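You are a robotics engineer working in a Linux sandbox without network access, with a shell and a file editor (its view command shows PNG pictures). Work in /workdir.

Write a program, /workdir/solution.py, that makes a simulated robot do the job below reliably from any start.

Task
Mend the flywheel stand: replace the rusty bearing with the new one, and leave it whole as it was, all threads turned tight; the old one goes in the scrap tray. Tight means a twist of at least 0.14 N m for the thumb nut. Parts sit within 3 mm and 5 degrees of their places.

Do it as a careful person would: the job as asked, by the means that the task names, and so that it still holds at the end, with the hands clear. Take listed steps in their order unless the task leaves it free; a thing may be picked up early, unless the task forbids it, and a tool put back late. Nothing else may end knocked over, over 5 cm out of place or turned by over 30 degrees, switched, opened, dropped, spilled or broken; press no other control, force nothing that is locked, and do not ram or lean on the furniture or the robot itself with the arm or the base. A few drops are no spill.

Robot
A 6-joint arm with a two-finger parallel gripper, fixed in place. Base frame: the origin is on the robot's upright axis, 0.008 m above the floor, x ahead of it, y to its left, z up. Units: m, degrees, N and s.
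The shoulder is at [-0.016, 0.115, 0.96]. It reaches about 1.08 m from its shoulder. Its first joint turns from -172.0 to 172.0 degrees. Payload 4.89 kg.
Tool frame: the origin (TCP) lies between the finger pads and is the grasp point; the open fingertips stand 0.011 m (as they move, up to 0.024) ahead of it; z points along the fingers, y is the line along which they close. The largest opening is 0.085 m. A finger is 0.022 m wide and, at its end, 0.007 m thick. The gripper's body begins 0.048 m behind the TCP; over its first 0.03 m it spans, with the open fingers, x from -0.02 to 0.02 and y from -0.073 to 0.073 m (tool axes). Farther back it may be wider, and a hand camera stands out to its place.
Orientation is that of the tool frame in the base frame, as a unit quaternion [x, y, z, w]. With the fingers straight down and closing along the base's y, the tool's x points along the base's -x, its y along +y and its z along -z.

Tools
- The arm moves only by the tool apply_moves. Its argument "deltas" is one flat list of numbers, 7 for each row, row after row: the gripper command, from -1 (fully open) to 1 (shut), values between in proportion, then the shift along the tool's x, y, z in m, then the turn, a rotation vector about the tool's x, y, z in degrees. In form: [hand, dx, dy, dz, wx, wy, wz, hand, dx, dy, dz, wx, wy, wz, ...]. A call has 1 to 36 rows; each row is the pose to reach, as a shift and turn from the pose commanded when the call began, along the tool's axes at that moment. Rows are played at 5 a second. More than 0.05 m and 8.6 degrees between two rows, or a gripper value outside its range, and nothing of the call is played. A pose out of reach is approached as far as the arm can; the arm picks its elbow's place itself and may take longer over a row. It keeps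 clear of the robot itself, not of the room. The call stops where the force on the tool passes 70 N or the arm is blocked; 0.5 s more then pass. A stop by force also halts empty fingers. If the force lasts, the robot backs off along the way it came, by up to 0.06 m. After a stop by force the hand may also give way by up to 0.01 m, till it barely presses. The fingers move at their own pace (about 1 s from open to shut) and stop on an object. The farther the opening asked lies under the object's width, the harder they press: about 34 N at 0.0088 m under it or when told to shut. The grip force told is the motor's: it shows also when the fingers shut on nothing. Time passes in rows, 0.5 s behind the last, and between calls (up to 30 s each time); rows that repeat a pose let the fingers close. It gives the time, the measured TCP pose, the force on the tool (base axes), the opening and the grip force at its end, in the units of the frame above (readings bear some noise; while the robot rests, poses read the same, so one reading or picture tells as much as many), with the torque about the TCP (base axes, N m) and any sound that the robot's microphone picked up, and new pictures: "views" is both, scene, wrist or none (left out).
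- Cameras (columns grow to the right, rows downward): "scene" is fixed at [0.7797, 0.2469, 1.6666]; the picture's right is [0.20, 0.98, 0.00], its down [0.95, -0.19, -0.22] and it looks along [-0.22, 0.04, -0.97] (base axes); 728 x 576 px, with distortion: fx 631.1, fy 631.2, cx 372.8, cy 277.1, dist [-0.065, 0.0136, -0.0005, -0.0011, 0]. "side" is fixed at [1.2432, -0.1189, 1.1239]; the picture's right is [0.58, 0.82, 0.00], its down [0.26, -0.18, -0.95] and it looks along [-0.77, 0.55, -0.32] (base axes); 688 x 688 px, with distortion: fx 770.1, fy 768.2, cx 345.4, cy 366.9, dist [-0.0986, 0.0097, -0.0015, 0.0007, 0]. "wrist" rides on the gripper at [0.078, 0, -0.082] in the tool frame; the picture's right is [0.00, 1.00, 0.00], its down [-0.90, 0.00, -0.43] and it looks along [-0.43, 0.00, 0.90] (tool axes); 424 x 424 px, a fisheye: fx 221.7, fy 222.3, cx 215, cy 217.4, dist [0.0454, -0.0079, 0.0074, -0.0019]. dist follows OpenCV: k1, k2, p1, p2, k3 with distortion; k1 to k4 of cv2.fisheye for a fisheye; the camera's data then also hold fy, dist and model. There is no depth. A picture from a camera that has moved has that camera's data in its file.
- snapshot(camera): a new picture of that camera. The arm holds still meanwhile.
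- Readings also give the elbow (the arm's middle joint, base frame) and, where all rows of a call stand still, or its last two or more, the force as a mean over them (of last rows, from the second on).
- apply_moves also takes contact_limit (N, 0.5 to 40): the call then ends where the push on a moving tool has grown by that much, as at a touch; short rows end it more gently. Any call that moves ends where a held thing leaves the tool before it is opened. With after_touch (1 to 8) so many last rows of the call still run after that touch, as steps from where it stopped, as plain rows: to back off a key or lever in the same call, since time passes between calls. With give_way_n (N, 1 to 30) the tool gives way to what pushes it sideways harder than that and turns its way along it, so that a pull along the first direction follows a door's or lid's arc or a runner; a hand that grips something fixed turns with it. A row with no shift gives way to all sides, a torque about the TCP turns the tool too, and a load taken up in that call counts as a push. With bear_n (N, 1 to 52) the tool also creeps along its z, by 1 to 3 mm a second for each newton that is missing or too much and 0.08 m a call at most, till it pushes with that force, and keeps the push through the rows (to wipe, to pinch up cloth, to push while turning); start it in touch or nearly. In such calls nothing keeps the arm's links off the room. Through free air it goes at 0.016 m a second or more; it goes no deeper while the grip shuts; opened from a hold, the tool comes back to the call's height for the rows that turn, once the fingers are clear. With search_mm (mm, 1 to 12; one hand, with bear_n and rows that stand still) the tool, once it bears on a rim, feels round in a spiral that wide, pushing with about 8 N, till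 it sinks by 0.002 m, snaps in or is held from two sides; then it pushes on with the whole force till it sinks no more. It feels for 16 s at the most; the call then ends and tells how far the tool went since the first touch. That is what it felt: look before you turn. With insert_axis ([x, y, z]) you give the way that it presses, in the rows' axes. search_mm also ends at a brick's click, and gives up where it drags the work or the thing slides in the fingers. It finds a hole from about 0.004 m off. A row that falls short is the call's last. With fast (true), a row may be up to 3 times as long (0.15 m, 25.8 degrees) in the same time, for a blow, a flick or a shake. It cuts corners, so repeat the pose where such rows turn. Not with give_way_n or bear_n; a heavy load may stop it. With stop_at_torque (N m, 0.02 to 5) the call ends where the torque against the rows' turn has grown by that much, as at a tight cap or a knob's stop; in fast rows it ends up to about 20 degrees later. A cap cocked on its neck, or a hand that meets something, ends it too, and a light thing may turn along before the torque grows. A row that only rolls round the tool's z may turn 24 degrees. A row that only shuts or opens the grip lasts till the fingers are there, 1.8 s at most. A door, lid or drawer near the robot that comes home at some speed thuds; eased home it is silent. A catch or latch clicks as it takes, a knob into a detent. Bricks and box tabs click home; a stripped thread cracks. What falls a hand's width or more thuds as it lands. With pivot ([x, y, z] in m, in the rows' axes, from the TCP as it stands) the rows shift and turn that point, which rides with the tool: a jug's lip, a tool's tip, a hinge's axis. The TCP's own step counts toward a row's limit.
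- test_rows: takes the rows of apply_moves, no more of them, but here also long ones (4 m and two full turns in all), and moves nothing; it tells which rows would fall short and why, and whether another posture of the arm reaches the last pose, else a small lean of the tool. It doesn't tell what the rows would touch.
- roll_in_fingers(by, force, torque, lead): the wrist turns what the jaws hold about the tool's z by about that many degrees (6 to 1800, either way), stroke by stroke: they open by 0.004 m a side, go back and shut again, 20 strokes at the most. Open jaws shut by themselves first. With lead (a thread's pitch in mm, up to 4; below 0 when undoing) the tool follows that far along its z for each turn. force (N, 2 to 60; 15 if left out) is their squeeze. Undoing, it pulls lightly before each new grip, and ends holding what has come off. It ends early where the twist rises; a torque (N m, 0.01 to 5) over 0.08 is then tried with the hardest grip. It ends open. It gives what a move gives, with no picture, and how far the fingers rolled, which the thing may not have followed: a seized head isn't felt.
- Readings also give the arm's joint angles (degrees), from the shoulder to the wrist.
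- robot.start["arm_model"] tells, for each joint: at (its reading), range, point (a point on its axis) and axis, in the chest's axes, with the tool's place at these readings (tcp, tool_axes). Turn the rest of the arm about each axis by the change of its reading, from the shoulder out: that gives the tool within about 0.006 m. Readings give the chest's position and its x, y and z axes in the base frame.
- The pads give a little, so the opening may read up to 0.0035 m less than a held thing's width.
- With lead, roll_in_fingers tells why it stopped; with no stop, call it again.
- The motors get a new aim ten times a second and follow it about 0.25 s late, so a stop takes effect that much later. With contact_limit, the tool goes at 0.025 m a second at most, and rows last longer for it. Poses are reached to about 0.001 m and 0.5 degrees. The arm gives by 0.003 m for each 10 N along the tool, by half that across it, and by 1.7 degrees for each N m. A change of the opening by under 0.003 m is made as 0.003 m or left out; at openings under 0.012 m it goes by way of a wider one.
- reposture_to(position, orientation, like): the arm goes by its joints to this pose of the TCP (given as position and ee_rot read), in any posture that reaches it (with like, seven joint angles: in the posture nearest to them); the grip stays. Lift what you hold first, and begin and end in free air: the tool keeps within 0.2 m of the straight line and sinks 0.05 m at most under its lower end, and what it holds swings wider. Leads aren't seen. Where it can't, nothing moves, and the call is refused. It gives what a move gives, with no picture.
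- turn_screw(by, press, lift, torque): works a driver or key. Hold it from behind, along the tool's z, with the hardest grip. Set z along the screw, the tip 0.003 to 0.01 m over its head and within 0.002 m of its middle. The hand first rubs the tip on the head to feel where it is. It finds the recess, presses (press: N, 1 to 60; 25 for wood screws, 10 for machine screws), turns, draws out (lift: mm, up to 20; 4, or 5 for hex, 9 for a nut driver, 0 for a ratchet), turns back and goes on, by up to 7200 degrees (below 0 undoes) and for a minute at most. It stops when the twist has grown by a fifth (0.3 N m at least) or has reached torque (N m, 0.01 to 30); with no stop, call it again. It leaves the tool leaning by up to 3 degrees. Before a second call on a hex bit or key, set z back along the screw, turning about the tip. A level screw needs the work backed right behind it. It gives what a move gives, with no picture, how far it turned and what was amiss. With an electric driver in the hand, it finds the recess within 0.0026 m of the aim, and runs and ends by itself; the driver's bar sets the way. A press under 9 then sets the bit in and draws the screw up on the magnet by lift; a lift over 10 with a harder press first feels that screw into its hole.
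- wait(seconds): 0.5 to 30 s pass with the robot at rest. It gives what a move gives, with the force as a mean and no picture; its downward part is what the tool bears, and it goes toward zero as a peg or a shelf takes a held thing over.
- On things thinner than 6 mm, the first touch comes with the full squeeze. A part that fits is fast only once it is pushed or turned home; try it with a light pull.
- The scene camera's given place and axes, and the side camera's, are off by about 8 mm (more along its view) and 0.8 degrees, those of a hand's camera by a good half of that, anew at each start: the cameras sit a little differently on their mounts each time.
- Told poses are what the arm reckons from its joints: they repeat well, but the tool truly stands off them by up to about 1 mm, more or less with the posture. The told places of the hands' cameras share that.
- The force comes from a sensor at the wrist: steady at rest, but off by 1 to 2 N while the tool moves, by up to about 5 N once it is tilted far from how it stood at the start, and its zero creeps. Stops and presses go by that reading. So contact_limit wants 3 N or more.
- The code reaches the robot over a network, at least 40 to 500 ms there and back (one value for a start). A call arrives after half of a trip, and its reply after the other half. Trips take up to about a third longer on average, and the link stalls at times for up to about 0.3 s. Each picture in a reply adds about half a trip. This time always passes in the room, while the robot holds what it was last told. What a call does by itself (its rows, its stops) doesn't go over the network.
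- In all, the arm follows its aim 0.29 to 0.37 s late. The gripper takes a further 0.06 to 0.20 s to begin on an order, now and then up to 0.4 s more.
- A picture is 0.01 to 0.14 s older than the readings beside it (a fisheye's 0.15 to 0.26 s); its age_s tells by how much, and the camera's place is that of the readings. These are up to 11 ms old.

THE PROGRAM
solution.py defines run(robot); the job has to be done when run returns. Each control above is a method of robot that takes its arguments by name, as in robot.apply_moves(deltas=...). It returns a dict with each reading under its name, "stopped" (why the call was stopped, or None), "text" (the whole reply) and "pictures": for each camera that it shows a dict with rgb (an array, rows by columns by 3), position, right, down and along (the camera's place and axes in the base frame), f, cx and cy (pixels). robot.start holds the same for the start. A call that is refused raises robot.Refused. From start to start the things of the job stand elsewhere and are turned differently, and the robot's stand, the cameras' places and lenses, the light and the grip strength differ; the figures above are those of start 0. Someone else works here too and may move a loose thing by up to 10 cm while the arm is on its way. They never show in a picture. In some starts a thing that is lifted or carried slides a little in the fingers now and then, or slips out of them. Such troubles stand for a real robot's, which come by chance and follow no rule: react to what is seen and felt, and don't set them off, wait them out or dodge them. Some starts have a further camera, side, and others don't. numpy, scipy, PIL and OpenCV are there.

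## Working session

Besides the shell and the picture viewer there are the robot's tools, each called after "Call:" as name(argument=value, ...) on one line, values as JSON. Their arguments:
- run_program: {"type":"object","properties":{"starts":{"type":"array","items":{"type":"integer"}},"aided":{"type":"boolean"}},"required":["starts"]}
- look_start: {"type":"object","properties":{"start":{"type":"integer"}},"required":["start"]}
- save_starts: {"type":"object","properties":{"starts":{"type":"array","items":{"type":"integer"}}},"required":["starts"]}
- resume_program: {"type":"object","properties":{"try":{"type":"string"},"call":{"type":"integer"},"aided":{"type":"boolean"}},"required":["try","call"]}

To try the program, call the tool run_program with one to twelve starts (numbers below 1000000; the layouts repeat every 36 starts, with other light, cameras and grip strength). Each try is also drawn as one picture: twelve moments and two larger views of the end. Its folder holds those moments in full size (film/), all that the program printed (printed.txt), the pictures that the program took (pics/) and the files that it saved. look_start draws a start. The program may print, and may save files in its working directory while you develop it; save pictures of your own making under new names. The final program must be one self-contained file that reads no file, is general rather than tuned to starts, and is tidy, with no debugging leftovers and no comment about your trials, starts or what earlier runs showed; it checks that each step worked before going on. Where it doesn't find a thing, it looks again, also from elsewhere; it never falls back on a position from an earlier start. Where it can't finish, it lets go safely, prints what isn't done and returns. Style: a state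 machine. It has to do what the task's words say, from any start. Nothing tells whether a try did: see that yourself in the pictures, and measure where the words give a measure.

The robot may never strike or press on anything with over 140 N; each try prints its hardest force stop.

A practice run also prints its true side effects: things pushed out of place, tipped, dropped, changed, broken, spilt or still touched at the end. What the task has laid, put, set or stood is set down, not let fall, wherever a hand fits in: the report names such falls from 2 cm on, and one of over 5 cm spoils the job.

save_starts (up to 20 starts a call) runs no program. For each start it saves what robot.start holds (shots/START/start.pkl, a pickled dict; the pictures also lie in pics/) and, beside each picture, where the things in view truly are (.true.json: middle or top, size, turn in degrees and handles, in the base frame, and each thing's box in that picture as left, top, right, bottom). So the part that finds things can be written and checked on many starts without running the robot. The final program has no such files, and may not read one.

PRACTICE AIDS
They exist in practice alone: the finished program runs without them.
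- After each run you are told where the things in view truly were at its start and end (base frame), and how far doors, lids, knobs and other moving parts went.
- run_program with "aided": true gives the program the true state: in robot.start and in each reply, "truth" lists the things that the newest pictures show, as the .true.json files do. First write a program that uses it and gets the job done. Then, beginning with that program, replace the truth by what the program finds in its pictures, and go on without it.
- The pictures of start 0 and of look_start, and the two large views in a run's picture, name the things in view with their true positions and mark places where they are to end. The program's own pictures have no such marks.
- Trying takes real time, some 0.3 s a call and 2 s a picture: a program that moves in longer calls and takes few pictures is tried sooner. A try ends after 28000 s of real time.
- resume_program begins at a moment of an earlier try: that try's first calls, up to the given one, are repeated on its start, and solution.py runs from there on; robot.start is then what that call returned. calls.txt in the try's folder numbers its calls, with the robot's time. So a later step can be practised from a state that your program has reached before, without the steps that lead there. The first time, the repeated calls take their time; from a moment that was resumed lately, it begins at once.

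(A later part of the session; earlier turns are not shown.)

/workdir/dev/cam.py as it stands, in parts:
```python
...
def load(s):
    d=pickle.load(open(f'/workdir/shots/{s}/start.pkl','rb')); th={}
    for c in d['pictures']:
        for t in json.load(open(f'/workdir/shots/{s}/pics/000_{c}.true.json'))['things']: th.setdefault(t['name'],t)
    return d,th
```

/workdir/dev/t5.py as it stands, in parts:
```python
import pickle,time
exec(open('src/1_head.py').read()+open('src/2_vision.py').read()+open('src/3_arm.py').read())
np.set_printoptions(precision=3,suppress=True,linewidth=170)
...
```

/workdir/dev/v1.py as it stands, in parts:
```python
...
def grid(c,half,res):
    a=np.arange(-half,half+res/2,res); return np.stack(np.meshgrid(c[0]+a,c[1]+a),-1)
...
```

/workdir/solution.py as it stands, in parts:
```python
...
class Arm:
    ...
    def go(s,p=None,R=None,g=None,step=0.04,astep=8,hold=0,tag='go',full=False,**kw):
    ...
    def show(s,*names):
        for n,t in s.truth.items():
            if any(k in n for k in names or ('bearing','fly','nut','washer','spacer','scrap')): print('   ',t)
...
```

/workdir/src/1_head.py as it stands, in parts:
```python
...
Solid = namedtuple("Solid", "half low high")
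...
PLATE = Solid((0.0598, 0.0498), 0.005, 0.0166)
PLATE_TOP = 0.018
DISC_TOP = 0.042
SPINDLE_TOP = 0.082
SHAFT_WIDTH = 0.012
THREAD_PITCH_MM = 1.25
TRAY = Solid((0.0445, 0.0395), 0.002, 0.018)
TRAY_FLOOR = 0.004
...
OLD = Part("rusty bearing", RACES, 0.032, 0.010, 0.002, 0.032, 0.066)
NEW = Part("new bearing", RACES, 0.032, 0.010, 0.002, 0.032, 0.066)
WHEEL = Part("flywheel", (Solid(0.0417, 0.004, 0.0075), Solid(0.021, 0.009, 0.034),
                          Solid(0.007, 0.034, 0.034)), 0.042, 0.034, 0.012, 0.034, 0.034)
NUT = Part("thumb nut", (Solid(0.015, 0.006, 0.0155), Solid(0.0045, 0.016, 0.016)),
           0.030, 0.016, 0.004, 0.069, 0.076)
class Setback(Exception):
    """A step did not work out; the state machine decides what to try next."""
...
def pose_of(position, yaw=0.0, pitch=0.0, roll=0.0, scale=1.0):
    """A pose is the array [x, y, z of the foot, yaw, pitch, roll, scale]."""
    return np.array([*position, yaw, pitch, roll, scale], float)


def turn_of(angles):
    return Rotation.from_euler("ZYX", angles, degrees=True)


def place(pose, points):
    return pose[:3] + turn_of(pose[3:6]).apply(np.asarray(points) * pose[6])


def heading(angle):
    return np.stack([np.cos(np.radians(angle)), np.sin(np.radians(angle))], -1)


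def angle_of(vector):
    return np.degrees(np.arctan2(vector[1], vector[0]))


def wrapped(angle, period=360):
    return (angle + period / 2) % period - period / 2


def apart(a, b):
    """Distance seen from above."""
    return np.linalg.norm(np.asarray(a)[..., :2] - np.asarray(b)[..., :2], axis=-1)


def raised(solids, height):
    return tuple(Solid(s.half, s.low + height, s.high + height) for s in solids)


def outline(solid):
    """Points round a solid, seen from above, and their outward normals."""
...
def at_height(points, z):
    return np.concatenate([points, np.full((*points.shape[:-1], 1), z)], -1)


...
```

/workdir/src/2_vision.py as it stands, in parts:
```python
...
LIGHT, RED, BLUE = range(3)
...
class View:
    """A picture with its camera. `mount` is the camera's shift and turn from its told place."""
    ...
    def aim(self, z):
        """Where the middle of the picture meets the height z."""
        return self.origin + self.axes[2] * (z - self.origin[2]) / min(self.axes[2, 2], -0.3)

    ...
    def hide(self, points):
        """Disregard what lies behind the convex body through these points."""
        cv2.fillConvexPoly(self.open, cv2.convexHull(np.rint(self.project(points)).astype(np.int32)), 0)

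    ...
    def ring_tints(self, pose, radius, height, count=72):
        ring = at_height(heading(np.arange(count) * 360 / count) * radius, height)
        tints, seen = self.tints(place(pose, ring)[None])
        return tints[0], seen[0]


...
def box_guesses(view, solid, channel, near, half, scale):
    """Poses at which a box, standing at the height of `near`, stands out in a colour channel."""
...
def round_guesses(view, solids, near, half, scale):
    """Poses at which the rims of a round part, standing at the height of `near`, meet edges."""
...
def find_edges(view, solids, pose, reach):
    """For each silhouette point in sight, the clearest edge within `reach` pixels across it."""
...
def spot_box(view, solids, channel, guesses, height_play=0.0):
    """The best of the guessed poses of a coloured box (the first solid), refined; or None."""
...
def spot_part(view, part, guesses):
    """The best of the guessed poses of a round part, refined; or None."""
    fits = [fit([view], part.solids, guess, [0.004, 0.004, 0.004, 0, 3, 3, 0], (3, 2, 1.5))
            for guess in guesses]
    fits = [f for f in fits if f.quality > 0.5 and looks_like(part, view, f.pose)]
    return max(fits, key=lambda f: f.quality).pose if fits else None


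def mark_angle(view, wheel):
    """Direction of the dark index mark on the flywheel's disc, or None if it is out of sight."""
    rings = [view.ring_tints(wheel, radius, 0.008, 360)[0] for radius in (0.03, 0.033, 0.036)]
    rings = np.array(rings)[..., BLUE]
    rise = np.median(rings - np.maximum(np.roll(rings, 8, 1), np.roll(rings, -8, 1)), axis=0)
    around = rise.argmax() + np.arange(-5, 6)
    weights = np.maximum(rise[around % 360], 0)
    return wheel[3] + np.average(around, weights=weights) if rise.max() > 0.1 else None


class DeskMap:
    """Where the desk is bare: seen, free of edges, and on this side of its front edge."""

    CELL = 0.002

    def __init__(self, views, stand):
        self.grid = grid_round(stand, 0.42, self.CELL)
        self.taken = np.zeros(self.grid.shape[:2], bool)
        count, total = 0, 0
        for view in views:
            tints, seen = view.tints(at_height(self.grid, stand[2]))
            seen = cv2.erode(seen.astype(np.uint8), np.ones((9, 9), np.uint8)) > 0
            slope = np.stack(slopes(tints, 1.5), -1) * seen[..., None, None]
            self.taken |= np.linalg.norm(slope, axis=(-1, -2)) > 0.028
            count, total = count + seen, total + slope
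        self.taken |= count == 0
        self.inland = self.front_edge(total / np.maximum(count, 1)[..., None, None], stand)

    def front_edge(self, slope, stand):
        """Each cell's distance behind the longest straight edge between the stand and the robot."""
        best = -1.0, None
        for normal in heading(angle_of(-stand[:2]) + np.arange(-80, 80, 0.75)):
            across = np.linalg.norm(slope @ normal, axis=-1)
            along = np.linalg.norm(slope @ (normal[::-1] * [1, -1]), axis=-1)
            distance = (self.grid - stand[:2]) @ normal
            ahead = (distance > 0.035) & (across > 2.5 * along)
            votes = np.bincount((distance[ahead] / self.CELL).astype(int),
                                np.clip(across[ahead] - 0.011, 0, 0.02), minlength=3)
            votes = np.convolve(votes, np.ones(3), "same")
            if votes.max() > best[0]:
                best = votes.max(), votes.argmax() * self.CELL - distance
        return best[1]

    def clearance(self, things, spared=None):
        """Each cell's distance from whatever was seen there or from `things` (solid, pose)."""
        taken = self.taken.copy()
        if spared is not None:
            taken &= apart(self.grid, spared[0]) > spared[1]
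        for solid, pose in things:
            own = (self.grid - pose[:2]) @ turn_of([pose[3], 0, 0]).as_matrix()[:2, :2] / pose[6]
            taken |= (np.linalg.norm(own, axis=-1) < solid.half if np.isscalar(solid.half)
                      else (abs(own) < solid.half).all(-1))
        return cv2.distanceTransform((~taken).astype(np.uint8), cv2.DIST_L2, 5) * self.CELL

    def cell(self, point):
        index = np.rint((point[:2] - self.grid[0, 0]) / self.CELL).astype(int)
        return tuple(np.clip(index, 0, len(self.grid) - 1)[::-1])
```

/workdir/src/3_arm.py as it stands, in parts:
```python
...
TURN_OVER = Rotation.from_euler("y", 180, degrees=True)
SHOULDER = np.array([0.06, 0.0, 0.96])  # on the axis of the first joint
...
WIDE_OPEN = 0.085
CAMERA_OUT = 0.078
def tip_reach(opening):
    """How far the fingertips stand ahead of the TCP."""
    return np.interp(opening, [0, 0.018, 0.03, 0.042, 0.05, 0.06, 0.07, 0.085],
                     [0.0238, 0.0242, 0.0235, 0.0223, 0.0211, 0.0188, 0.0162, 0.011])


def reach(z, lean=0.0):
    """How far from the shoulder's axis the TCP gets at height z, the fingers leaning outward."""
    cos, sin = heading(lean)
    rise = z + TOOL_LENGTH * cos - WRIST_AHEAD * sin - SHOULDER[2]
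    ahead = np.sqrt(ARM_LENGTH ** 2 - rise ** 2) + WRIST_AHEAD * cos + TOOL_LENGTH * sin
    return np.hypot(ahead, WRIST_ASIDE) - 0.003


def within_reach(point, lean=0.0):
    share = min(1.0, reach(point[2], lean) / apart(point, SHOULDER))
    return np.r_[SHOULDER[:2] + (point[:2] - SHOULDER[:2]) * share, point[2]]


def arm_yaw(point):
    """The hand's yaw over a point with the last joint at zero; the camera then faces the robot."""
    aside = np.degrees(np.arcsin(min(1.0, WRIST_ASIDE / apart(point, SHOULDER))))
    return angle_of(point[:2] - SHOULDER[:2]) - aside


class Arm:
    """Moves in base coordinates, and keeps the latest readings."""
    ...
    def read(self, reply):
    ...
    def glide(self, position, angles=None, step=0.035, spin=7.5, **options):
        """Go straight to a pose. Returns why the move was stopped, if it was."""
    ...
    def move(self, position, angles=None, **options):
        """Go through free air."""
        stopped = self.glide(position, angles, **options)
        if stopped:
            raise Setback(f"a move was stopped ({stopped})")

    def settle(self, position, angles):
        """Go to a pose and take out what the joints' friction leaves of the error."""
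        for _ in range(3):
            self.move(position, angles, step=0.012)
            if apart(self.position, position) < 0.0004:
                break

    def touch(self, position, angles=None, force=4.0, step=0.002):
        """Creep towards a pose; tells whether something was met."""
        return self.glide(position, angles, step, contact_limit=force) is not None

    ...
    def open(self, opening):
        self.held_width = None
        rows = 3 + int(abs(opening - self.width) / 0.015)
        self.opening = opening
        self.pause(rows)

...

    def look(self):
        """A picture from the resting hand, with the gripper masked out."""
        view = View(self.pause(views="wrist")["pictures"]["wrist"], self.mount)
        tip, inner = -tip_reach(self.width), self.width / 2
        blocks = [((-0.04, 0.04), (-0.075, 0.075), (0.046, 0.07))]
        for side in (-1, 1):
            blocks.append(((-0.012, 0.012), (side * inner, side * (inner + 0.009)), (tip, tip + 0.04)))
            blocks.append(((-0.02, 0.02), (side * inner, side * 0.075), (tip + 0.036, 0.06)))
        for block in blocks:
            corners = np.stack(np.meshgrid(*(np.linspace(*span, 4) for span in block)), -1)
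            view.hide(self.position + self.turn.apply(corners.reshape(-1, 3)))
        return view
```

View /workdir/v/a.jpg

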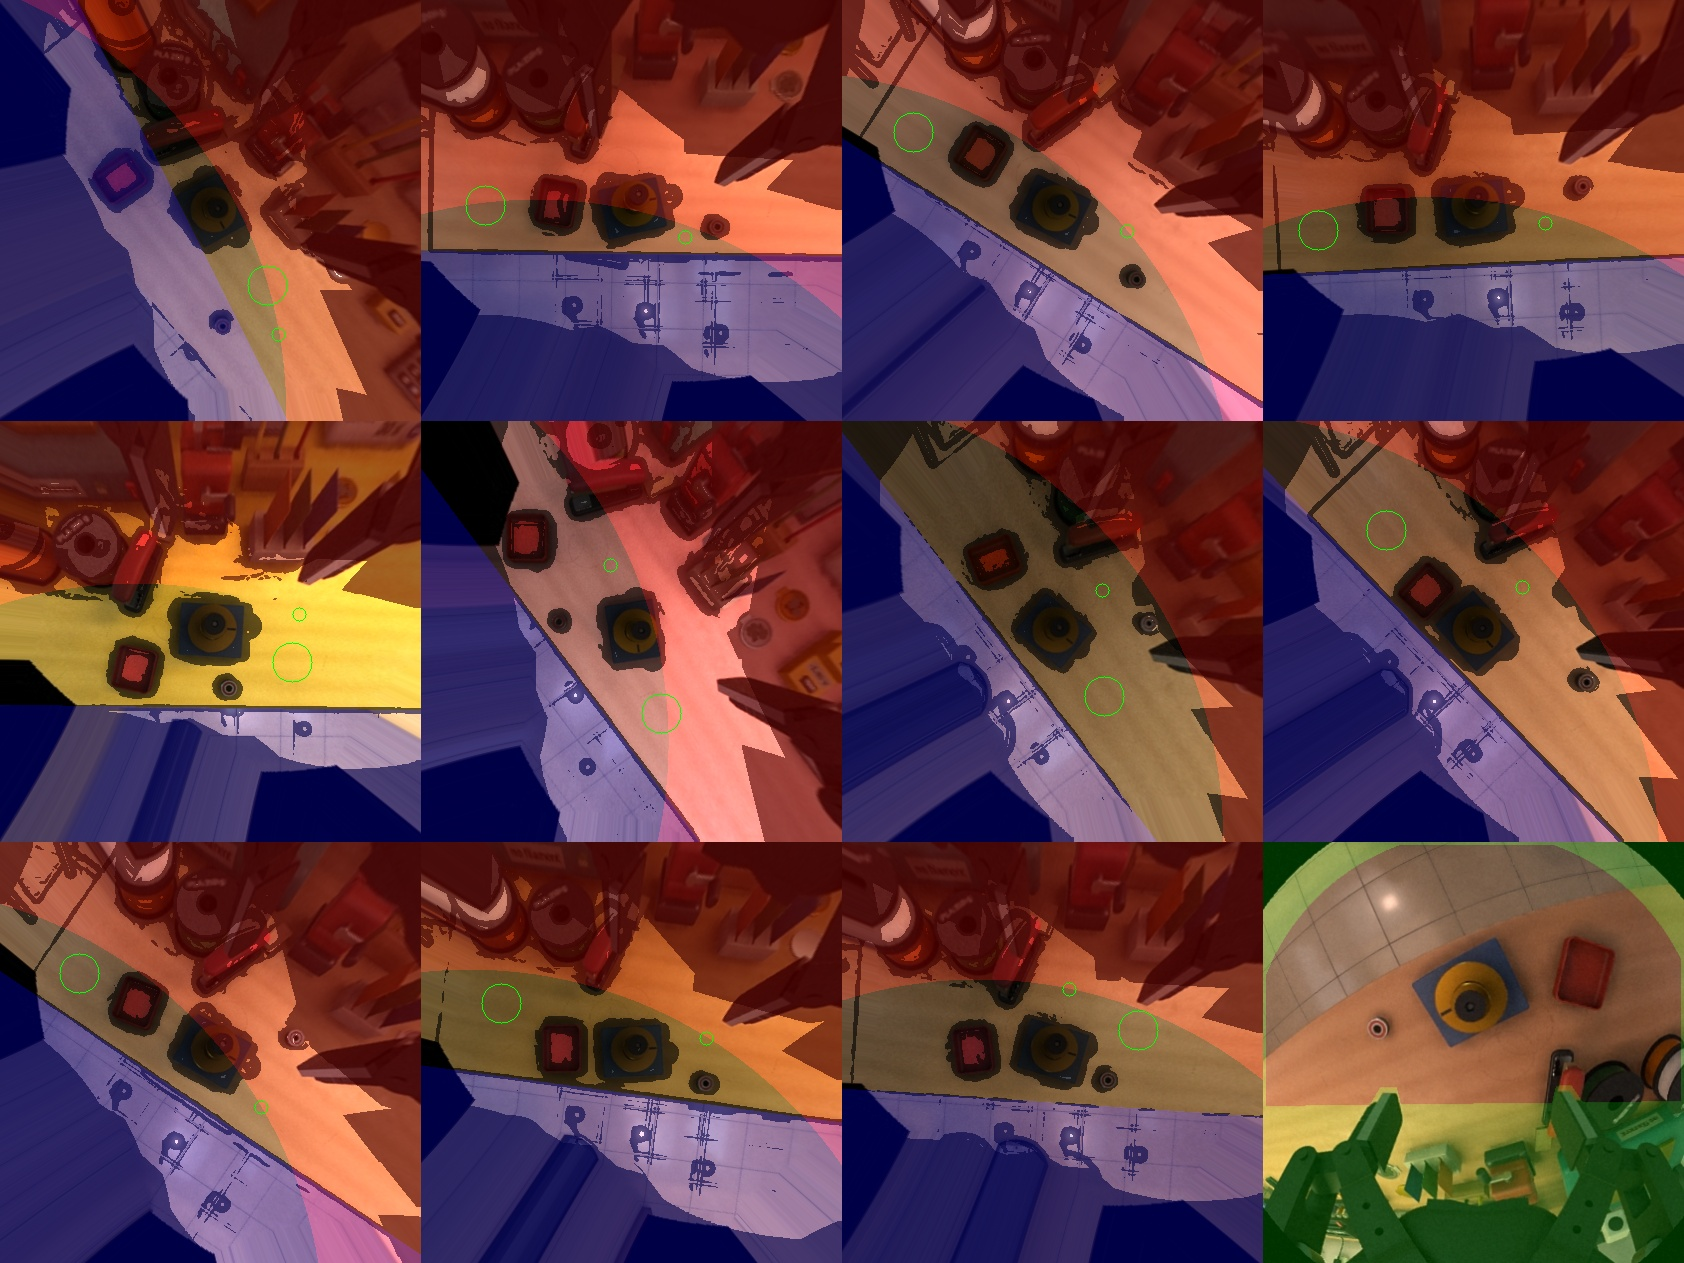

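```bash
cd /workdir && python - <<'EOF'
import re
def sub(f,a,b):
    s=open(f).read(); assert a in s,(f,a); open(f,'w').write(s.replace(a,b))
sub('src/1_head.py','TRAY = Solid((0.0445, 0.0395), 0.002, 0.018)','TRAY = Solid((0.0425, 0.0375), 0.002, 0.018)')
s=open('src/2_vision.py').read()
a=s.index('    def front_edge'); b=s.index('    def clearance')
s=s[:a]+'''    def front_edge(self, slope, things):
        """Each cell's distance behind the longest straight edge between the things and the robot."""
        marked = np.linalg.norm(slope, axis=(-1, -2)) > 0.011
        cells, slope = self.grid[marked], slope[marked]
        places = np.array([pose[:2] for _, pose in things])
        lines = []
        for normal in heading(angle_of(-places.mean(0)) + np.arange(-80, 80, 0.5)):
            across = np.linalg.norm(slope @ normal, axis=-1)
            along = np.linalg.norm(slope @ (normal[::-1] * [1, -1]), axis=-1)
            first = (places @ normal).max() + 0.01
            ahead = (cells @ normal > first) & (across > 2.5 * along)
            votes = np.bincount(((cells[ahead] @ normal - first) / self.CELL).astype(int),
                                np.clip(across[ahead] - 0.011, 0, 0.02), minlength=3)
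            votes = np.convolve(votes, np.ones(3), "same")
            lines.append((votes.max(), first + votes.argmax() * self.CELL, normal))
        _, offset, normal = max(lines, key=lambda line: line[0])
        return offset - self.grid @ normal

'''+s[b:]
s=s.replace("def __init__(self, views, stand):","def __init__(self, views, stand, things):").replace("[..., None, None], stand)","[..., None, None], things)")
a=s.index('def mark_angle'); b=s.index('class DeskMap')
s=s[:a]+'''def mark_angle(views, wheel):
    """Direction of the dark index mark on the flywheel's disc, or None if it does not show."""
    rise = 0
    for view in views:
        rings = np.array([view.ring_tints(wheel, radius, 0.008, 360)[0][:, BLUE]
                          for radius in (0.029, 0.032, 0.035, 0.037)])
        ridge = rings - np.maximum(np.roll(rings, 8, 1), np.roll(rings, -8, 1))
        rise = np.maximum(rise, ridge.min(0))
    around = rise.argmax() + np.arange(-5, 6)
    return wheel[3] + np.average(around, weights=rise[around % 360]) if rise.max() > 0.12 else None


'''+s[b:]
open('src/2_vision.py','w').write(s)
s=open('src/3_arm.py').read()
a=s.index('        blocks = [((-0.04'); b=s.index('        for block in blocks')
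s=s[:a]+'''        blocks = [((-0.022, 0.022), (y, y + 0.025), (0.045, 0.07)) for y in np.arange(-3, 3) * 0.025]
        for side in (-1, 1):
            blocks.append(((-0.012, 0.012), (side * inner, side * (inner + 0.009)), (tip, tip + 0.04)))
            blocks.append(((-0.02, 0.02), (side * inner, side * (inner + 0.035)), (tip + 0.036, 0.05)))
'''+s[b:]
s=s.replace('''    def look(self):''','''    def roll(self, turns, force, torque):
        """Run a nut along its thread (below zero: off). Returns why that stopped, if it did."""
        self.held_width = None
        reply = self.read(self.robot.roll_in_fingers(
            by=360 * turns, lead=float(np.sign(turns)) * THREAD_PITCH_MM, force=force, torque=torque))
        self.opening = self.width
        return reply["stopped"]

    def look(self):''')
open('src/3_arm.py','w').write(s)
EOF
cat > src/4_job.py <<'EOF'
# ---------------------------------------------------------------------------------------------
# The workbench: what is where, and how a part is found, picked up and put down
# ---------------------------------------------------------------------------------------------

UP = np.array([0.0, 0.0, 1.0])
ORDINARY_DESK = 0.76  # only a first guess for reading pictures; the real height is felt
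TRAVEL_HEIGHT = 0.135
SURVEY_HEIGHT = 0.2

# How a part sits in the hand: its foot in the hand's frame, the hand's pitch at which it stands
# upright, and the scale at which it shows in the picture.
Hold = namedtuple("Hold", "part offset pitch scale")


class Bench:
    """Keeps track of the things on the desk, and handles them."""

    def __init__(self, robot):
        self.robot = robot
        self.arm = Arm(robot)
        self.stand = None
        self.tray = None
        self.map = None
        self.stack = [OLD, WHEEL, NUT]
        self.loose = {}
        self.hold = None

    # What is where

    @property
    def scale(self):
        return self.stand[6]

    def level(self, height=0.0):
        """The z of a nominal height over the desk."""
        return self.stand[2] + height * self.scale

    def on_axis(self, height):
        return pose_of([*self.stand[:2], self.level(height)], scale=self.scale)

    def stand_model(self):
        outer = [part for part in self.stack if part in (WHEEL, NUT)]
        return [PLATE, *(solid for part in outer for solid in raised(part.solids[:-1], part.seat))]

    def things(self, but=None):
        things = [(PLATE, self.stand)] + [(TRAY, self.tray)] * (self.tray is not None)
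        return things + [(part.solids[0], pose) for part, pose in self.loose.items() if part is not but]

    def held_pose(self):
        yaw, pitch, roll = self.arm.angles
        foot = self.arm.position + self.arm.turn.apply(self.hold.offset)
        return pose_of(foot, yaw, pitch - self.hold.pitch, roll, self.hold.scale)

    # Looking

    def travel(self, point, twist=0.0, pitch=0.0, height=TRAVEL_HEIGHT):
        """Bring the hand over a point, or as near as it gets; `twist` is its yaw against the arm."""
        self.arm.rise(self.level() + TRAVEL_HEIGHT)
        lean = -pitch * np.cos(np.radians(twist))
        target = within_reach(np.r_[point[:2], self.level() + height], lean)
        self.arm.move(target, [arm_yaw(target) + twist, pitch, 0])

    def look(self):
        view = self.arm.look()
        if self.hold:
            for solid in self.hold.part.solids:
                rim = outline(solid)[0] * 1.06
                view.hide(place(self.held_pose(), np.vstack([at_height(rim, solid.low - 0.005),
                                                             at_height(rim, solid.high)])))
        return view

    def look_round(self, near, swings, twist=0.0):
        """Pictures from high up, with the arm swung aside from a point by each of these angles."""
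        for swing in swings:
            way = heading(angle_of(near[:2] - SHOULDER[:2]) + swing)
            self.travel(SHOULDER[:2] + way * apart(near, SHOULDER), twist, height=SURVEY_HEIGHT)
            yield self.look()

    def fixed_views(self):
        for camera in self.robot.start["pictures"]:
            if camera != "wrist":
                yield View(self.robot.snapshot(camera=camera)["pictures"][camera])

    def search(self, name, spot, near):
        """Look from here, then from elsewhere, until spot(view, near, half) gives a pose."""
        pose = spot(self.look(), near, 0.15)
        if pose is not None:
            return pose
        for views in (self.look_round(near, (0, 13, -13)), self.fixed_views(),
                      self.look_round(self.stand, (-28, -14, 0, 14, 28), 165), self.fixed_views()):
            for view in views:
                pose = spot(view, view.aim(self.level()), 0.3 if view.fisheye else 0.55)
                if pose is not None:
                    return pose
        raise Setback(f"the {name} is nowhere to be seen")

    def locate_stand(self, twist=0.0, pitch=0.0):
        """End over the stand, with its place freshly measured."""
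        def spot(view, near, half):
            guesses = box_guesses(view, PLATE, BLUE, [*near[:2], self.level()], half, self.scale)
            return spot_box(view, self.stand_model(), BLUE, [self.stand, *guesses])

        for _ in range(4):
            self.travel(self.stand, twist, pitch)
            before, self.stand = self.stand, self.search("stand", spot, self.stand)
            self.stand[3] = before[3] + wrapped(self.stand[3] - before[3], 180)
            if apart(self.stand, self.arm.position) < 0.02 and apart(self.stand, before) < 0.01:
                return
        raise Setback("the hand cannot get over the stand")

    def spot_tray(self, view, near, half):
        guesses = box_guesses(view, TRAY, RED, [*near[:2], self.level()], half, self.scale)
        return spot_box(view, [TRAY], RED, guesses)

    def locate_tray(self):
        for _ in range(4):
            before = self.stand if self.tray is None else self.tray
            self.travel(before[:2] + 0.025 * heading(arm_yaw(before)))
            self.tray = self.search("scrap tray", self.spot_tray, before)
            if apart(self.tray, before) < 0.02:
                return
        raise Setback("the scrap tray does not stay in one place")

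    def spot(self, part, view, near, half):
        """A part on the desk within `half` of `near`, or anywhere on the stand."""
        guesses = round_guesses(view, part.solids, [*near[:2], self.level()], half, self.scale)
        for height in {PLATE_TOP, DISC_TOP, part.seat, part.rest}:
            guesses += round_guesses(view, part.solids, self.on_axis(height), 0.08, self.scale)[:2]
        return spot_part(view, part, guesses)

    def locate(self, part):
        """Measure a loose part's pose from two sides. Returns the hand's twist and pitch for it."""
        self.arm.open(WIDE_OPEN)
        for _ in range(4):
            pose = self.loose.get(part, self.stand)
            twist, pitch = self.best_grip(part, pose)
            views = []
            for aside in (0.05, 0.0):
                self.travel(pose[:2] + aside * heading(arm_yaw(pose) + 90), twist, pitch)
                views.append(self.look())
            guess = self.spot(part, views[1], pose, 0.04)
            if guess is not None and apart(guess, pose) < 0.012:
                found = fit(views, part.solids, guess, [0.004, 0.004, 0.006, 0, 10, 10, 0], (4, 2, 1.5))
                if found.quality > 0.5:
                    self.loose[part] = found.pose
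                    return twist, pitch
            self.loose[part] = self.search(part.name, lambda *where: self.spot(part, *where), pose)
        raise Setback(f"the {part.name} cannot be made out")

    # Handling

    def best_grip(self, part, pose):
        """The twist and pitch at which the hand gets at a part with the most room for the fingers."""
        for lean in range(0, 58, 3):
            if apart(pose, SHOULDER) < reach(pose[2] + 0.08, lean) - 0.015 * (lean > 0):
                break
        if lean:
            return -170.0, float(lean)
        room = self.map.clearance(self.things(but=part), (pose, part.solids[0].half + 0.016))

        def merit(twist):
            ahead, across = heading(arm_yaw(pose) + twist + np.array([0, 90]))
            fingers = [pose[:2] + across * side * (part.width / 2 + 0.012) + ahead * corner
                       for side in (-1, 1) for corner in (-0.008, 0.008)]
            camera = apart(pose[:2] - ahead * CAMERA_OUT, self.stand)
            return (min(0.015, *(room[self.map.cell(finger)] for finger in fingers))
                    + 0.2 * min(camera, 0.05) - 2e-5 * abs(twist))

        return float(max(range(-150, 151, 10), key=merit)), 0.0

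    def free_place(self, part, reserved=()):
        """A bare patch of desk within reach, near the stand, with room round the part."""
        room = np.minimum(self.map.clearance([*self.things(but=part), *reserved]), self.map.inland)
        room -= part.solids[0].half * self.scale
        room[apart(self.map.grid, SHOULDER) > reach(self.level() + TRAVEL_HEIGHT) - 0.003] = -1
        merit = np.minimum(room, 0.045) - 0.07 * apart(self.map.grid, self.stand)
        best = np.unravel_index(merit.argmax(), merit.shape)
        if room[best] < 0.002:
            raise Setback(f"there is no room for the {part.name}")
        return pose_of([*self.map.grid[best], self.level()], scale=self.scale)

    def feel(self, opening, height, doubt):
        """The z at which the fingertips, astride the spindle's axis, meet something near `height`."""
        arm = self.arm
        angles = [arm.angles[0], 0, 0]
        contact = self.on_axis(height)[:3] + UP * tip_reach(opening)
        arm.open(opening)
        arm.settle(contact + UP * doubt, angles)
        if not arm.touch(contact - UP * doubt, angles):
            raise Setback("the fingertips felt nothing on the stand")
        z = arm.position[2] - tip_reach(arm.width)
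        arm.move(arm.position + UP * 0.012)
        return z

    def straddle(self, part, pose, twist=0.0, pitch=0.0):
        """Lower the opened fingers round a part."""
        arm = self.arm
        angles = [arm_yaw(pose) + twist, pitch, 0]
        width = part.width * self.scale
        # A leaning hand grips with the lower corners of its pads.
        corner = 0.006 * np.clip(pitch / 15, -1, 1)
        tips = part.tips * self.scale + (0.011 - abs(corner)) * abs(np.sin(np.radians(pitch)))
        target = pose[:3] + UP * tips - turn_of(angles).apply([corner, 0, -tip_reach(width)])
        above = target + UP * ((part.height - part.tips) * self.scale + 0.005)
        arm.open(width + 0.013)
        arm.move(above + UP * 0.01, angles, step=0.02)
        arm.settle(above, angles)
        if arm.touch(target, angles, force=5, step=0.003) and arm.position[2] > target[2] + 0.003:
            raise Setback(f"the fingers met something beside the {part.name}")

    def grasp(self, part, pose):
        arm = self.arm
        arm.grasp(part.width * self.scale)
        offset = arm.turn.inv().apply(pose[:3] - arm.position) * [1, 0, 1]
        self.hold = Hold(part, offset, arm.angles[1], self.scale)
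        self.loose.pop(part, None)
        if part in self.stack:
            self.stack.remove(part)

    def sight_held(self, fresh=False):
        """See how the part sits in the hand: when `fresh` from a grip, its height there is known."""
        arm, part = self.arm, self.hold.part
        play = [0.002, 0.0005, 0, 0, 0, 0, 0.02] if fresh else [0.003, 0.0005, 0.002, 0, 5, 0, 0]
        found = fit([arm.look()], part.solids, self.held_pose(), play, (6, 3, 2, 1.5))
        if found.quality < 0.5:
            raise Setback(f"the {part.name} sits askew in the fingers")
        offset = arm.turn.inv().apply(found.pose[:3] - arm.position)
        self.hold = Hold(part, offset, arm.angles[1] - found.pose[4], found.pose[6])

    def hand_for(self, foot, twist):
        """The hand's position and angles at which the held part stands upright with its foot here."""
        angles = [arm_yaw(foot) + twist, self.hold.pitch, 0]
        return foot[:3] - turn_of(angles).apply(self.hold.offset), angles

    def release(self):
        part, pose = self.hold.part, self.held_pose()
        self.hold = None
        self.arm.open(part.width * self.scale + 0.011)
        self.arm.rise(self.level() + TRAVEL_HEIGHT)
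        return pose_of(pose[:3], scale=self.scale)

    def set_down(self, foot, twist):
        """Stand the held part on what lies at `foot`, feeling for it, and let go."""
        arm, part = self.arm, self.hold.part
        position, angles = self.hand_for(foot, twist)
        self.travel(position, twist, self.hold.pitch)
        arm.move(position + UP * 0.035, angles, step=0.02)
        landed = arm.touch(position - UP * 0.008, angles, step=0.003)
        if not landed or arm.position[2] > position[2] + 0.006:
            raise Setback(f"the {part.name} did not come down where it should")
        self.loose[part] = self.release()

    def thread_on(self):
        """Lower the held part over the spindle until it rests, and let go."""
        arm, part = self.arm, self.hold.part
        twist = 0.0 if abs(self.hold.pitch) < 3 else -170.0
        self.locate_stand(twist, self.hold.pitch)
        self.sight_held()
        arm.move(*self.hand_for(self.on_axis(SPINDLE_TOP + 0.011), twist), step=0.012)
        arm.settle(*self.hand_for(self.on_axis(SPINDLE_TOP + 0.003), twist))
        position, angles = self.hand_for(self.on_axis(part.rest), twist)
        for _ in range(3):
            arm.touch(position - UP * 0.006, angles, force=7 if part is WHEEL else 4)
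            if arm.position[2] < position[2] + 0.002:
                self.release()
                self.stack.append(part)
                return
            arm.move(arm.position + UP * 0.004)
        raise Setback(f"the {part.name} does not go on the spindle")


# ---------------------------------------------------------------------------------------------
# The job
# ---------------------------------------------------------------------------------------------

FINAL_TWIST = 0.26  # N m; tight means 0.14 or more
State = namedtuple("State", "action part then otherwise")


class Job(Bench):
    """The state machine. An action that returns has checked its result; else it raises Setback."""

    def __init__(self, robot):
        super().__init__(robot)
        self.mark = None
        self.parking = {}

    def sight_stand(self, view, near, half):
        """The whole stand in one picture, its height and size being still unknown."""
        guesses = box_guesses(view, PLATE, BLUE, near, half, 0.97)
        return spot_box(view, self.stand_model(), BLUE, guesses, height_play=0.015)

    def sweep(self):
        """Pictures from the hand along an arc, at the height where it is."""
        height = self.arm.position[2]
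        for azimuth in angle_of(self.arm.position - SHOULDER) + np.array([0, -25, -50, -75, 25, 50]):
            point = np.r_[SHOULDER[:2] + 0.72 * heading(azimuth), height]
            self.arm.move(point, [arm_yaw(point), 0, 0])
            yield self.arm.look()

    def find_stand(self):
        for views in (self.fixed_views(), self.sweep(), self.fixed_views()):
            for view in views:
                pose = self.sight_stand(view, view.aim(ORDINARY_DESK), 0.55)
                if pose is not None:
                    self.stand = pose
                    return
        raise Setback("the stand is nowhere to be seen")

    def measure_stand(self):
        """Fit the stand and the wrist camera's mount to six pictures, and feel the heights."""
        arm, views, edges = self.arm, [], []

        def add(view):
            pose = self.sight_stand(view, self.stand[:3], 0.18)
            if pose is None:
                raise Setback("the stand is not where it was seen")
            self.stand = pose if not views else np.r_[pose[:3], self.stand[3] + wrapped(
                pose[3] - self.stand[3], 180), pose[4:]]
            views.append(view)
            edges.append(find_edges(view, self.stand_model(), self.stand, 2))

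        arm.open(WIDE_OPEN)
        for view in self.look_round(self.stand.copy(), (8, -8, 0)):
            add(view)
        for twist in (120, -120, 0):
            self.travel(self.stand, twist)
            add(self.look())
        found = fit(views, self.stand_model(), self.stand, [0.02, 0.02, 0.03, 10, 0, 0, 0.05],
                    (20, 2, 2), arm.mount, edges)
        if found.quality < 0.6:
            raise Setback("the pictures of the stand disagree")
        self.stand = found.pose
        error = self.feel(0.056 * self.scale, DISC_TOP, 0.03) - self.level(DISC_TOP)
        self.stand[2] += error
        self.travel(self.stand)
        nut_foot = (self.nut_top() - self.level()) / self.scale - NUT.height
        model = [*self.stand_model()[:-1], *raised(NUT.solids[:1], nut_foot)]
        mount = found.mount + np.r_[views[0].axes @ UP * error, 0, 0, 0]
        self.stand, quality, arm.mount = fit(views, model, self.stand, [0.02, 0.02, 0, 10, 0, 0, 0.05],
                                             (3, 2), mount)
        if quality < 0.6:
            raise Setback("what was felt of the stand disagrees with its pictures")
        mark = mark_angle(views[3:], self.on_axis(WHEEL.seat))
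        self.mark = None if mark is None else mark - self.stand[3]

    def nut_top(self):
        return self.feel(0.014, NUT.seat + NUT.height + 0.004, 0.012)

    def survey_desk(self):
        """Note where the tray and the new bearing are, and choose places for the parts taken off."""
        self.arm.rise(self.level() + TRAVEL_HEIGHT)
        self.arm.open(WIDE_OPEN)
        views = list(self.look_round(self.stand, (13, -13, 0)))
        for view in views:
            tray = self.spot_tray(view, view.aim(self.level()), 0.3)
            bearing = self.spot(NEW, view, view.aim(self.level()), 0.3)
            self.tray = tray if self.tray is None else self.tray
            if bearing is not None:
                self.loose[NEW] = bearing
        if self.tray is None:
            self.locate_tray()
        if NEW not in self.loose:
            self.loose[NEW] = self.search(NEW.name, lambda *where: self.spot(NEW, *where), self.stand)
        self.map = DeskMap(views, self.stand, self.things())
        self.parking[WHEEL] = self.free_place(WHEEL)
        self.parking[NUT] = self.free_place(NUT, [(WHEEL.solids[0], self.parking[WHEEL])])

    def straddle_nut(self):
        pose = pose_of([*self.stand[:2], self.nut_top() - NUT.height * self.scale])
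        self.straddle(NUT, pose)
        return pose

    def unscrew(self):
        arm = self.arm
        foot_below = arm.position[2] - self.straddle_nut()[2]
        foot_below = NUT.tips * self.scale + tip_reach(NUT.width * self.scale)
        for _ in range(7):
            arm.roll(-5, force=30, torque=0.5)
            if abs(arm.width - NUT.width * self.scale) < 0.003:
                self.grasp(NUT, arm.position - UP * foot_below)
                return
            if arm.position[2] - foot_below > self.level(SPINDLE_TOP):
                break
        raise Setback("the thumb nut does not come off")

    def take(self, part):
        """Get a part into the hand, off the spindle or from wherever it lies."""
        arm = self.arm
        if part not in self.stack:
            grip = self.locate(part)
            self.straddle(part, self.loose[part], *grip)
            self.grasp(part, self.loose[part])
            self.sight_held(fresh=True)
            return
        self.locate_stand()
        if part is NUT:
            self.unscrew()
        else:
            self.straddle(part, self.on_axis(part.seat))
            self.grasp(part, self.on_axis(part.seat))
        self.sight_held(fresh=True)
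        clear = self.level(SPINDLE_TOP) + 0.012 - self.held_pose()[2]
        if arm.touch(arm.position + UP * clear, force=30, step=0.004):
            raise Setback(f"the {part.name} sticks on the spindle")

    def park(self, part):
        self.set_down(self.parking[part], self.best_grip(part, self.parking[part])[0])

    def scrap(self, part):
        self.locate_tray()
        self.sight_held()
        self.set_down(np.r_[self.tray[:2], self.level(TRAY_FLOOR)], 0.0)

    def mount(self, part):
        self.thread_on()

    def press(self, part):
        """Push the bearing down the shaft with the fingertips until it meets its shoulder."""
        arm = self.arm
        self.locate_stand()
        opening = SHAFT_WIDTH * self.scale + 0.005
        self.feel(opening, part.rest + part.height, 0.012)
        home = self.on_axis(part.seat + part.height)[:3] + UP * tip_reach(opening)
        for force in (35, 15, 10):
            arm.touch(home - UP * 0.03, [arm.angles[0], 0, 0], force=force, step=0.003)
            gap = arm.position[2] - home[2]
            if gap < 0.001:
                break
        arm.move(arm.position + UP * 0.04, step=0.005)
        if gap >= 0.001:
            raise Setback(f"the {part.name} stands {gap * 1000:.0f} mm proud")

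    def align(self, part):
        """Turn the flywheel until its index mark points the way it did."""
        arm, seat = self.arm, self.on_axis(part.seat)
        for twist in (0, 0, 90, 90, -90, -90) if self.mark is not None else ():
            self.locate_stand(twist)
            mark = mark_angle([self.look()], seat)
            if mark is None:
                continue
            error = wrapped(self.stand[3] + self.mark - mark)
            if abs(error) < 2:
                return
            self.straddle(part, seat, -error / 2)
            arm.grasp(part.width * self.scale)
            arm.glide(arm.position, arm.angles + [error, 0, 0], stop_at_torque=0.3)
            arm.open(part.width * self.scale + 0.011)

    def tighten(self, part):
        arm = self.arm
        self.locate_stand()
        self.straddle_nut()
        if not any(arm.roll(5, force=20, torque=0.2) for _ in range(6)):
            raise Setback("the thumb nut does not run down")
        arm.grasp(part.width * self.scale)
        arm.glide(arm.position, arm.angles - [20, 0, 0], spin=1, stop_at_torque=FINAL_TWIST)
        arm.open(part.width * self.scale + 0.011)
        self.travel(self.stand)
        gap = self.nut_top() - self.level(part.seat + part.height)
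        if gap > 0.0015:
            raise Setback(f"the thumb nut stands {gap * 1000:.0f} mm proud")

    def withdraw(self):
        self.travel(self.stand, height=SURVEY_HEIGHT)
        self.arm.open(WIDE_OPEN)

    STATES = {
        "find the stand": State(find_stand, None, "measure the stand", "find the stand"),
        "measure the stand": State(measure_stand, None, "survey the desk", "find the stand"),
        "survey the desk": State(survey_desk, None, "take off the nut", "survey the desk"),
        "take off the nut": State(take, NUT, "park the nut", "take off the nut"),
        "park the nut": State(park, NUT, "take off the flywheel", "take off the nut"),
        "take off the flywheel": State(take, WHEEL, "park the flywheel", "take off the flywheel"),
        "park the flywheel": State(park, WHEEL, "pull the rusty bearing", "take off the flywheel"),
        "pull the rusty bearing": State(take, OLD, "scrap the rusty bearing", "pull the rusty bearing"),
        "scrap the rusty bearing": State(scrap, OLD, "fetch the new bearing", "pull the rusty bearing"),
        "fetch the new bearing": State(take, NEW, "put on the new bearing", "fetch the new bearing"),
        "put on the new bearing": State(mount, NEW, "press the new bearing home", "fetch the new bearing"),
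        "press the new bearing home": State(press, NEW, "fetch the flywheel", "press the new bearing home"),
        "fetch the flywheel": State(take, WHEEL, "put on the flywheel", "fetch the flywheel"),
        "put on the flywheel": State(mount, WHEEL, "align the flywheel", "fetch the flywheel"),
        "align the flywheel": State(align, WHEEL, "fetch the nut", "align the flywheel"),
        "fetch the nut": State(take, NUT, "put on the nut", "fetch the nut"),
        "put on the nut": State(mount, NUT, "tighten the nut", "fetch the nut"),
        "tighten the nut": State(tighten, NUT, "withdraw", "tighten the nut"),
        "withdraw": State(withdraw, None, None, "withdraw"),
    }

    def step(self, name):
        state = self.STATES[name]
        try:
            state.action(self, *filter(None, [state.part]))
            return state.then
        except Setback as setback:
            print(f"{name}: {setback}")
            self.setbacks[name] += 1
            if isinstance(setback, Dropped) and self.hold:
                self.loose[self.hold.part] = pose_of([*self.arm.position[:2], self.level()], scale=self.scale)
                self.hold = None
            return name if self.hold else state.otherwise

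    def run(self):
        self.setbacks = Counter()
        name = next(iter(self.STATES))
        while name and max(self.setbacks.values(), default=0) < 2:
            name = self.step(name)
        print("Not done: " + name if name else "Done.")


def run(robot):
    Job(robot).run()
EOF
cat > dev/hook.py <<'EOF'


# ======== development hook ========
import pickle as _pk, time as _tm, traceback as _tb, os as _os
np.set_printoptions(precision=4, suppress=True, linewidth=200)
class _Rec:
    def __init__(s, robot):
        s.r=robot; s.start=robot.start; s.Refused=robot.Refused; s.log=[('start',{},robot.start)]; s.truth={}; s.f=open('dev.txt','w'); s.n=0; s.eat(robot.start); s.t0=_tm.time()
    def say(s,*a): print(*a,file=s.f,flush=True)
    def eat(s,rep):
        for t in rep.get('truth') or []:
            o=s.truth.get(t['name']); s.truth[t['name']]=t
            if o and 'centre' in t and t['name'] in ('flywheel stand base','scrap tray') and apart(t['centre'],o['centre'])>0.0015: s.say('!! moved',t['name'],o['centre'],t['centre'],o['yaw'],t['yaw'])
    def __getattr__(s,name):
        def call(**k):
            try: rep=getattr(s.r,name)(**k)
            except s.Refused as e: s.say('!! refused',name,e); raise
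            s.n+=1; s.log.append((name,k,rep)); s.eat(rep); d=k.get('deltas'); o={a:b for a,b in k.items() if a!='deltas'}
            if 'position' in rep:
                e=(Rotation.from_quat(rep['ee_rot'])*TURN_OVER).as_euler('ZYX',degrees=True).round(1)
                s.say(' ',s.n,'t%.0f'%rep['clock'],'mv%d'%(len(d)//7) if d else name,o or '',(np.array(rep['position'])*1000).round(1),e,'j6',rep['joint angles'][-1],'F',rep.get('mean force',rep['force']),'Tz',rep['torque'][2],'w%.1f'%(rep['gripper_width']*1000),rep['grasp_force'],rep.get('fingers rolled',''),(rep['stopped'] or '')[:110],rep.get('sound','') or '')
            else: s.say(' ',s.n,name,o)
            return rep
        return call
_N={'flywheel':'brass flywheel'}
def _tr(rec,name):
    t=rec.truth.get(_N.get(name,name))
    return None if t is None else (np.array([*t['centre'][:2],t['foot_top_z'][0]]),t['yaw'],t['tilt'])
def _err(rec,name,pose):
    t=_tr(rec,name)
    return '' if t is None else 'ERR %s mm true yaw %s tilt %s'%(((pose[:3]-t[0])*1000).round(1),t[1],t[2])
def _wrap(cls,name,after):
    f=getattr(cls,name)
    def g(self,*a,**k):
        r=f(self,*a,**k); after(self,r,*a,**k); return r
    setattr(cls,name,g)
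_wrap(Bench,'locate_stand',lambda j,r,*a,**k:j.robot.say('# stand',j.stand,_err(j.robot,'flywheel stand base',j.stand)))
_wrap(Bench,'locate',lambda j,r,p,*a,**k:p in j.loose and j.robot.say('# locate',p.name,j.loose[p],r,_err(j.robot,p.name,j.loose[p])))
_wrap(Bench,'sight_held',lambda j,r,*a,**k:j.robot.say('# held',j.hold.part.name,k,j.hold.offset*1000,'pitch %.1f tilt %.1f s %.3f'%(j.hold.pitch,j.held_pose()[4],j.hold.scale/j.scale),'q %.2f'%_last[0].quality,_err(j.robot,j.hold.part.name,j.held_pose())))
_wrap(Bench,'feel',lambda j,r,*a,**k:j.robot.say('# feel',a,'-> nominal %.1f'%((r-j.level())/j.scale*1000)))
_last=[None]; _fit=fit
def fit(*a,**k):
    _last[0]=_fit(*a,**k); return _last[0]
_step=Job.step
def _s(self,name):
    r=self.robot; r.say('==',name,'call',r.n,'real %.0f'%(_tm.time()-r.t0))
    d={k:v for k,v in self.__dict__.items() if k not in('robot','arm')}; _pk.dump((name,_enc(d),{k:v for k,v in self.arm.__dict__.items() if k in('mount','opening','held_width')}),open('state%d.pkl'%r.n,'wb'))
    return _step(self,name)
Job.step=_s
_P={p.name:p for p in (OLD,NEW,WHEEL,NUT)}
def _enc(o):
    if isinstance(o,Part): return '@'+o.name
    if isinstance(o,Hold): return {'@hold':[_enc(x) for x in o]}
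    if isinstance(o,DeskMap): return {'@map':{k:(v.astype(np.float32) if v.dtype==float else v) for k,v in o.__dict__.items()}}
    if isinstance(o,Counter): return o
    if isinstance(o,dict): return {_enc(k):_enc(v) for k,v in o.items()}
    if isinstance(o,list): return [_enc(x) for x in o]
    return o
def _dec(o):
    if isinstance(o,str) and o[:1]=='@': return _P[o[1:]]
    if isinstance(o,Counter): return o
    if isinstance(o,dict):
        if '@hold' in o: return Hold(*_dec(o['@hold']))
        if '@map' in o: m=DeskMap.__new__(DeskMap); m.__dict__.update(o['@map']); return m
        return {_dec(k):_dec(v) for k,v in o.items()}
    if isinstance(o,list): return [_dec(x) for x in o]
    return o
import builtins as _b, zlib as _z
_open=open
class _Z:
    def __init__(s,n): s.n=n
    def write(s,b): s.b=getattr(s,'b',b'')+bytes(b); _open(s.n,'wb').write(_z.compress(s.b,1))
def run(robot):
    rec=_Rec(robot)
    globals()['print']=lambda *a,**k:(_b.print(*a,**k),'file' in k or rec.say('!!',*a))
    job=Job(rec)
    try:
        if RESUME:
            name,d,a=_pk.load(open(RESUME,'rb')); job.__dict__.update(_dec(d)); job.arm.__dict__.update(a); job.setbacks=Counter(); rec.n=int(RESUME.split('state')[-1][:-4])
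            rec.start=dict(rec.start,pictures={'scene':0,'wrist':0})
            job.STATES={name:Job.STATES[name],**Job.STATES}
        EXTRA(job,rec)
    except Exception: print(_tb.format_exc()[-900:])
    finally:
        try: rec.snapshot(camera='wrist')
        except Exception: pass
        for n in ('flywheel stand base','new bearing','brass flywheel','thumb nut','rusty bearing','scrap tray'): rec.say('# end',n,_tr(rec,n))
        rec.say('# real %.0f'%(_tm.time()-rec.t0),'mount',job.arm.mount)
        for _,_,r in rec.log:
            for p in (r.get('pictures') or {}).values():
                if isinstance(p,dict) and p['rgb'].ndim==3: p['rgb']=cv2.imencode('.png',np.asarray(p['rgb']))[1].ravel()
        _pk.dump(rec.log,open('log.pkl','wb'))
def EXTRA(job,rec): job.run()
EOF
cat > dev/build.sh <<'EOF'
#!/bin/bash
# build.sh final | dev [resume-state] [extra.py]
cd /workdir
cat src/1_head.py src/2_vision.py src/3_arm.py src/4_job.py > solution.py
if [ "$1" != final ]; then cat dev/hook.py >> solution.py; echo "RESUME='${2:+/workdir/$2}'" >> solution.py; [ -n "$3" ] && cat $3 >> solution.py; fi
python -c "import solution" && wc -l solution.py
EOF
chmod +x dev/build.sh; dev/build.sh dev; df -h /workdir | tail -1
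```

```text
1169 solution.py
/dev/vda        252G  1.9G   80G   3% /
```

Call:
run_program(starts=[9], aided=true)

```text
start 9: the program ran to its end; ended at 698 s after 215 calls; force stops 0; side effects: none; picture: runs/012_start9/film.png
truly, at the start (base frame, m): flywheel stand base middle [0.316, 0.783, 0.807], turned 1.0 degrees; new bearing middle [0.469, 0.796, 0.771], turned -78.0 degrees; brass flywheel middle [0.316, 0.783, 0.817], turned 1.0 degrees; thumb nut middle [0.316, 0.783, 0.843], turned 1.0 degrees; scrap top [0.163, 0.789, 0.77], turned -23.0 degrees; scrap tray middle [0.163, 0.789, 0.776], turned -23.0 degrees
truly, at the end (base frame, m): flywheel stand base middle [0.317, 0.783, 0.807], turned 1.0 degrees; new bearing middle [0.317, 0.783, 0.803], turned -59.0 degrees; brass flywheel middle [0.316, 0.783, 0.817], turned 1.0 degrees; thumb nut middle [0.317, 0.783, 0.843], turned -9.0 degrees; rusty bearing middle [0.16, 0.795, 0.775], turned 10.0 degrees; scrap top [0.168, 0.792, 0.77], turned -22.0 degrees; scrap tray middle [0.168, 0.792, 0.776], turned -22.0 degrees; stapler arm middle [0.252, 0.96, 0.805], turned to -0.0 degrees (shut 0.0, open 9.0); pencil sharpener crank middle [0.407, 1.007, 0.836], turned to 0.0 degrees (shut 0.0, open 360.0); stapler middle [0.252, 0.958, 0.781], turned 60.0 degrees; expired gym card middle [0.486, 0.988, 0.813], turned 80.0 degrees; expired bus card middle [0.522, 0.982, 0.813], turned 80.0 degrees; filament spool middle [0.175, 1.012, 0.786], turned 30.0 degrees; plywood offcut middle [0.313, 1.049, 0.769], turned 65.0 degrees; card rack middle [0.52, 0.982, 0.781], turned -10.0 degrees; expired library card middle [0.554, 0.977, 0.813], turned 80.0 degrees
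truly, parts that move: stapler arm turns from 0 (shut) to 9 (open) degrees: -0 at the start, -0 to -0 on the way, -0 at the end; pencil sharpener crank turns from 0 (shut) to 360 (open) degrees: 0 at the start, 0 to 0 on the way, 0 at the end; filament printer switch turns from -11 (shut) to 11 (open) degrees: -11 at the start, -11 to -11 on the way, -11 at the end; filament printer start button slides from 0 (shut) to 2 (open) mm: -0 at the start, -0 to -0 on the way, -0 at the end; pencil clamp slides from 0 (shut) to 20 (open) mm: 20 at the start, 20 to 20 on the way, 20 at the end; calculator zero key slides from 0 (shut) to 2 (open) mm: -0 at the start, -0 to -0 on the way, -0 at the end; calculator one key slides from 0 (shut) to 2 (open) mm: -0 at the start, -0 to -0 on the way, -0 at the end; calculator point key slides from 0 (shut) to 2 (open) mm: -0 at the start, -0 to -0 on the way, -0 at the end
press the new bearing home: the new bearing stands 26 mm proud
Done.
```

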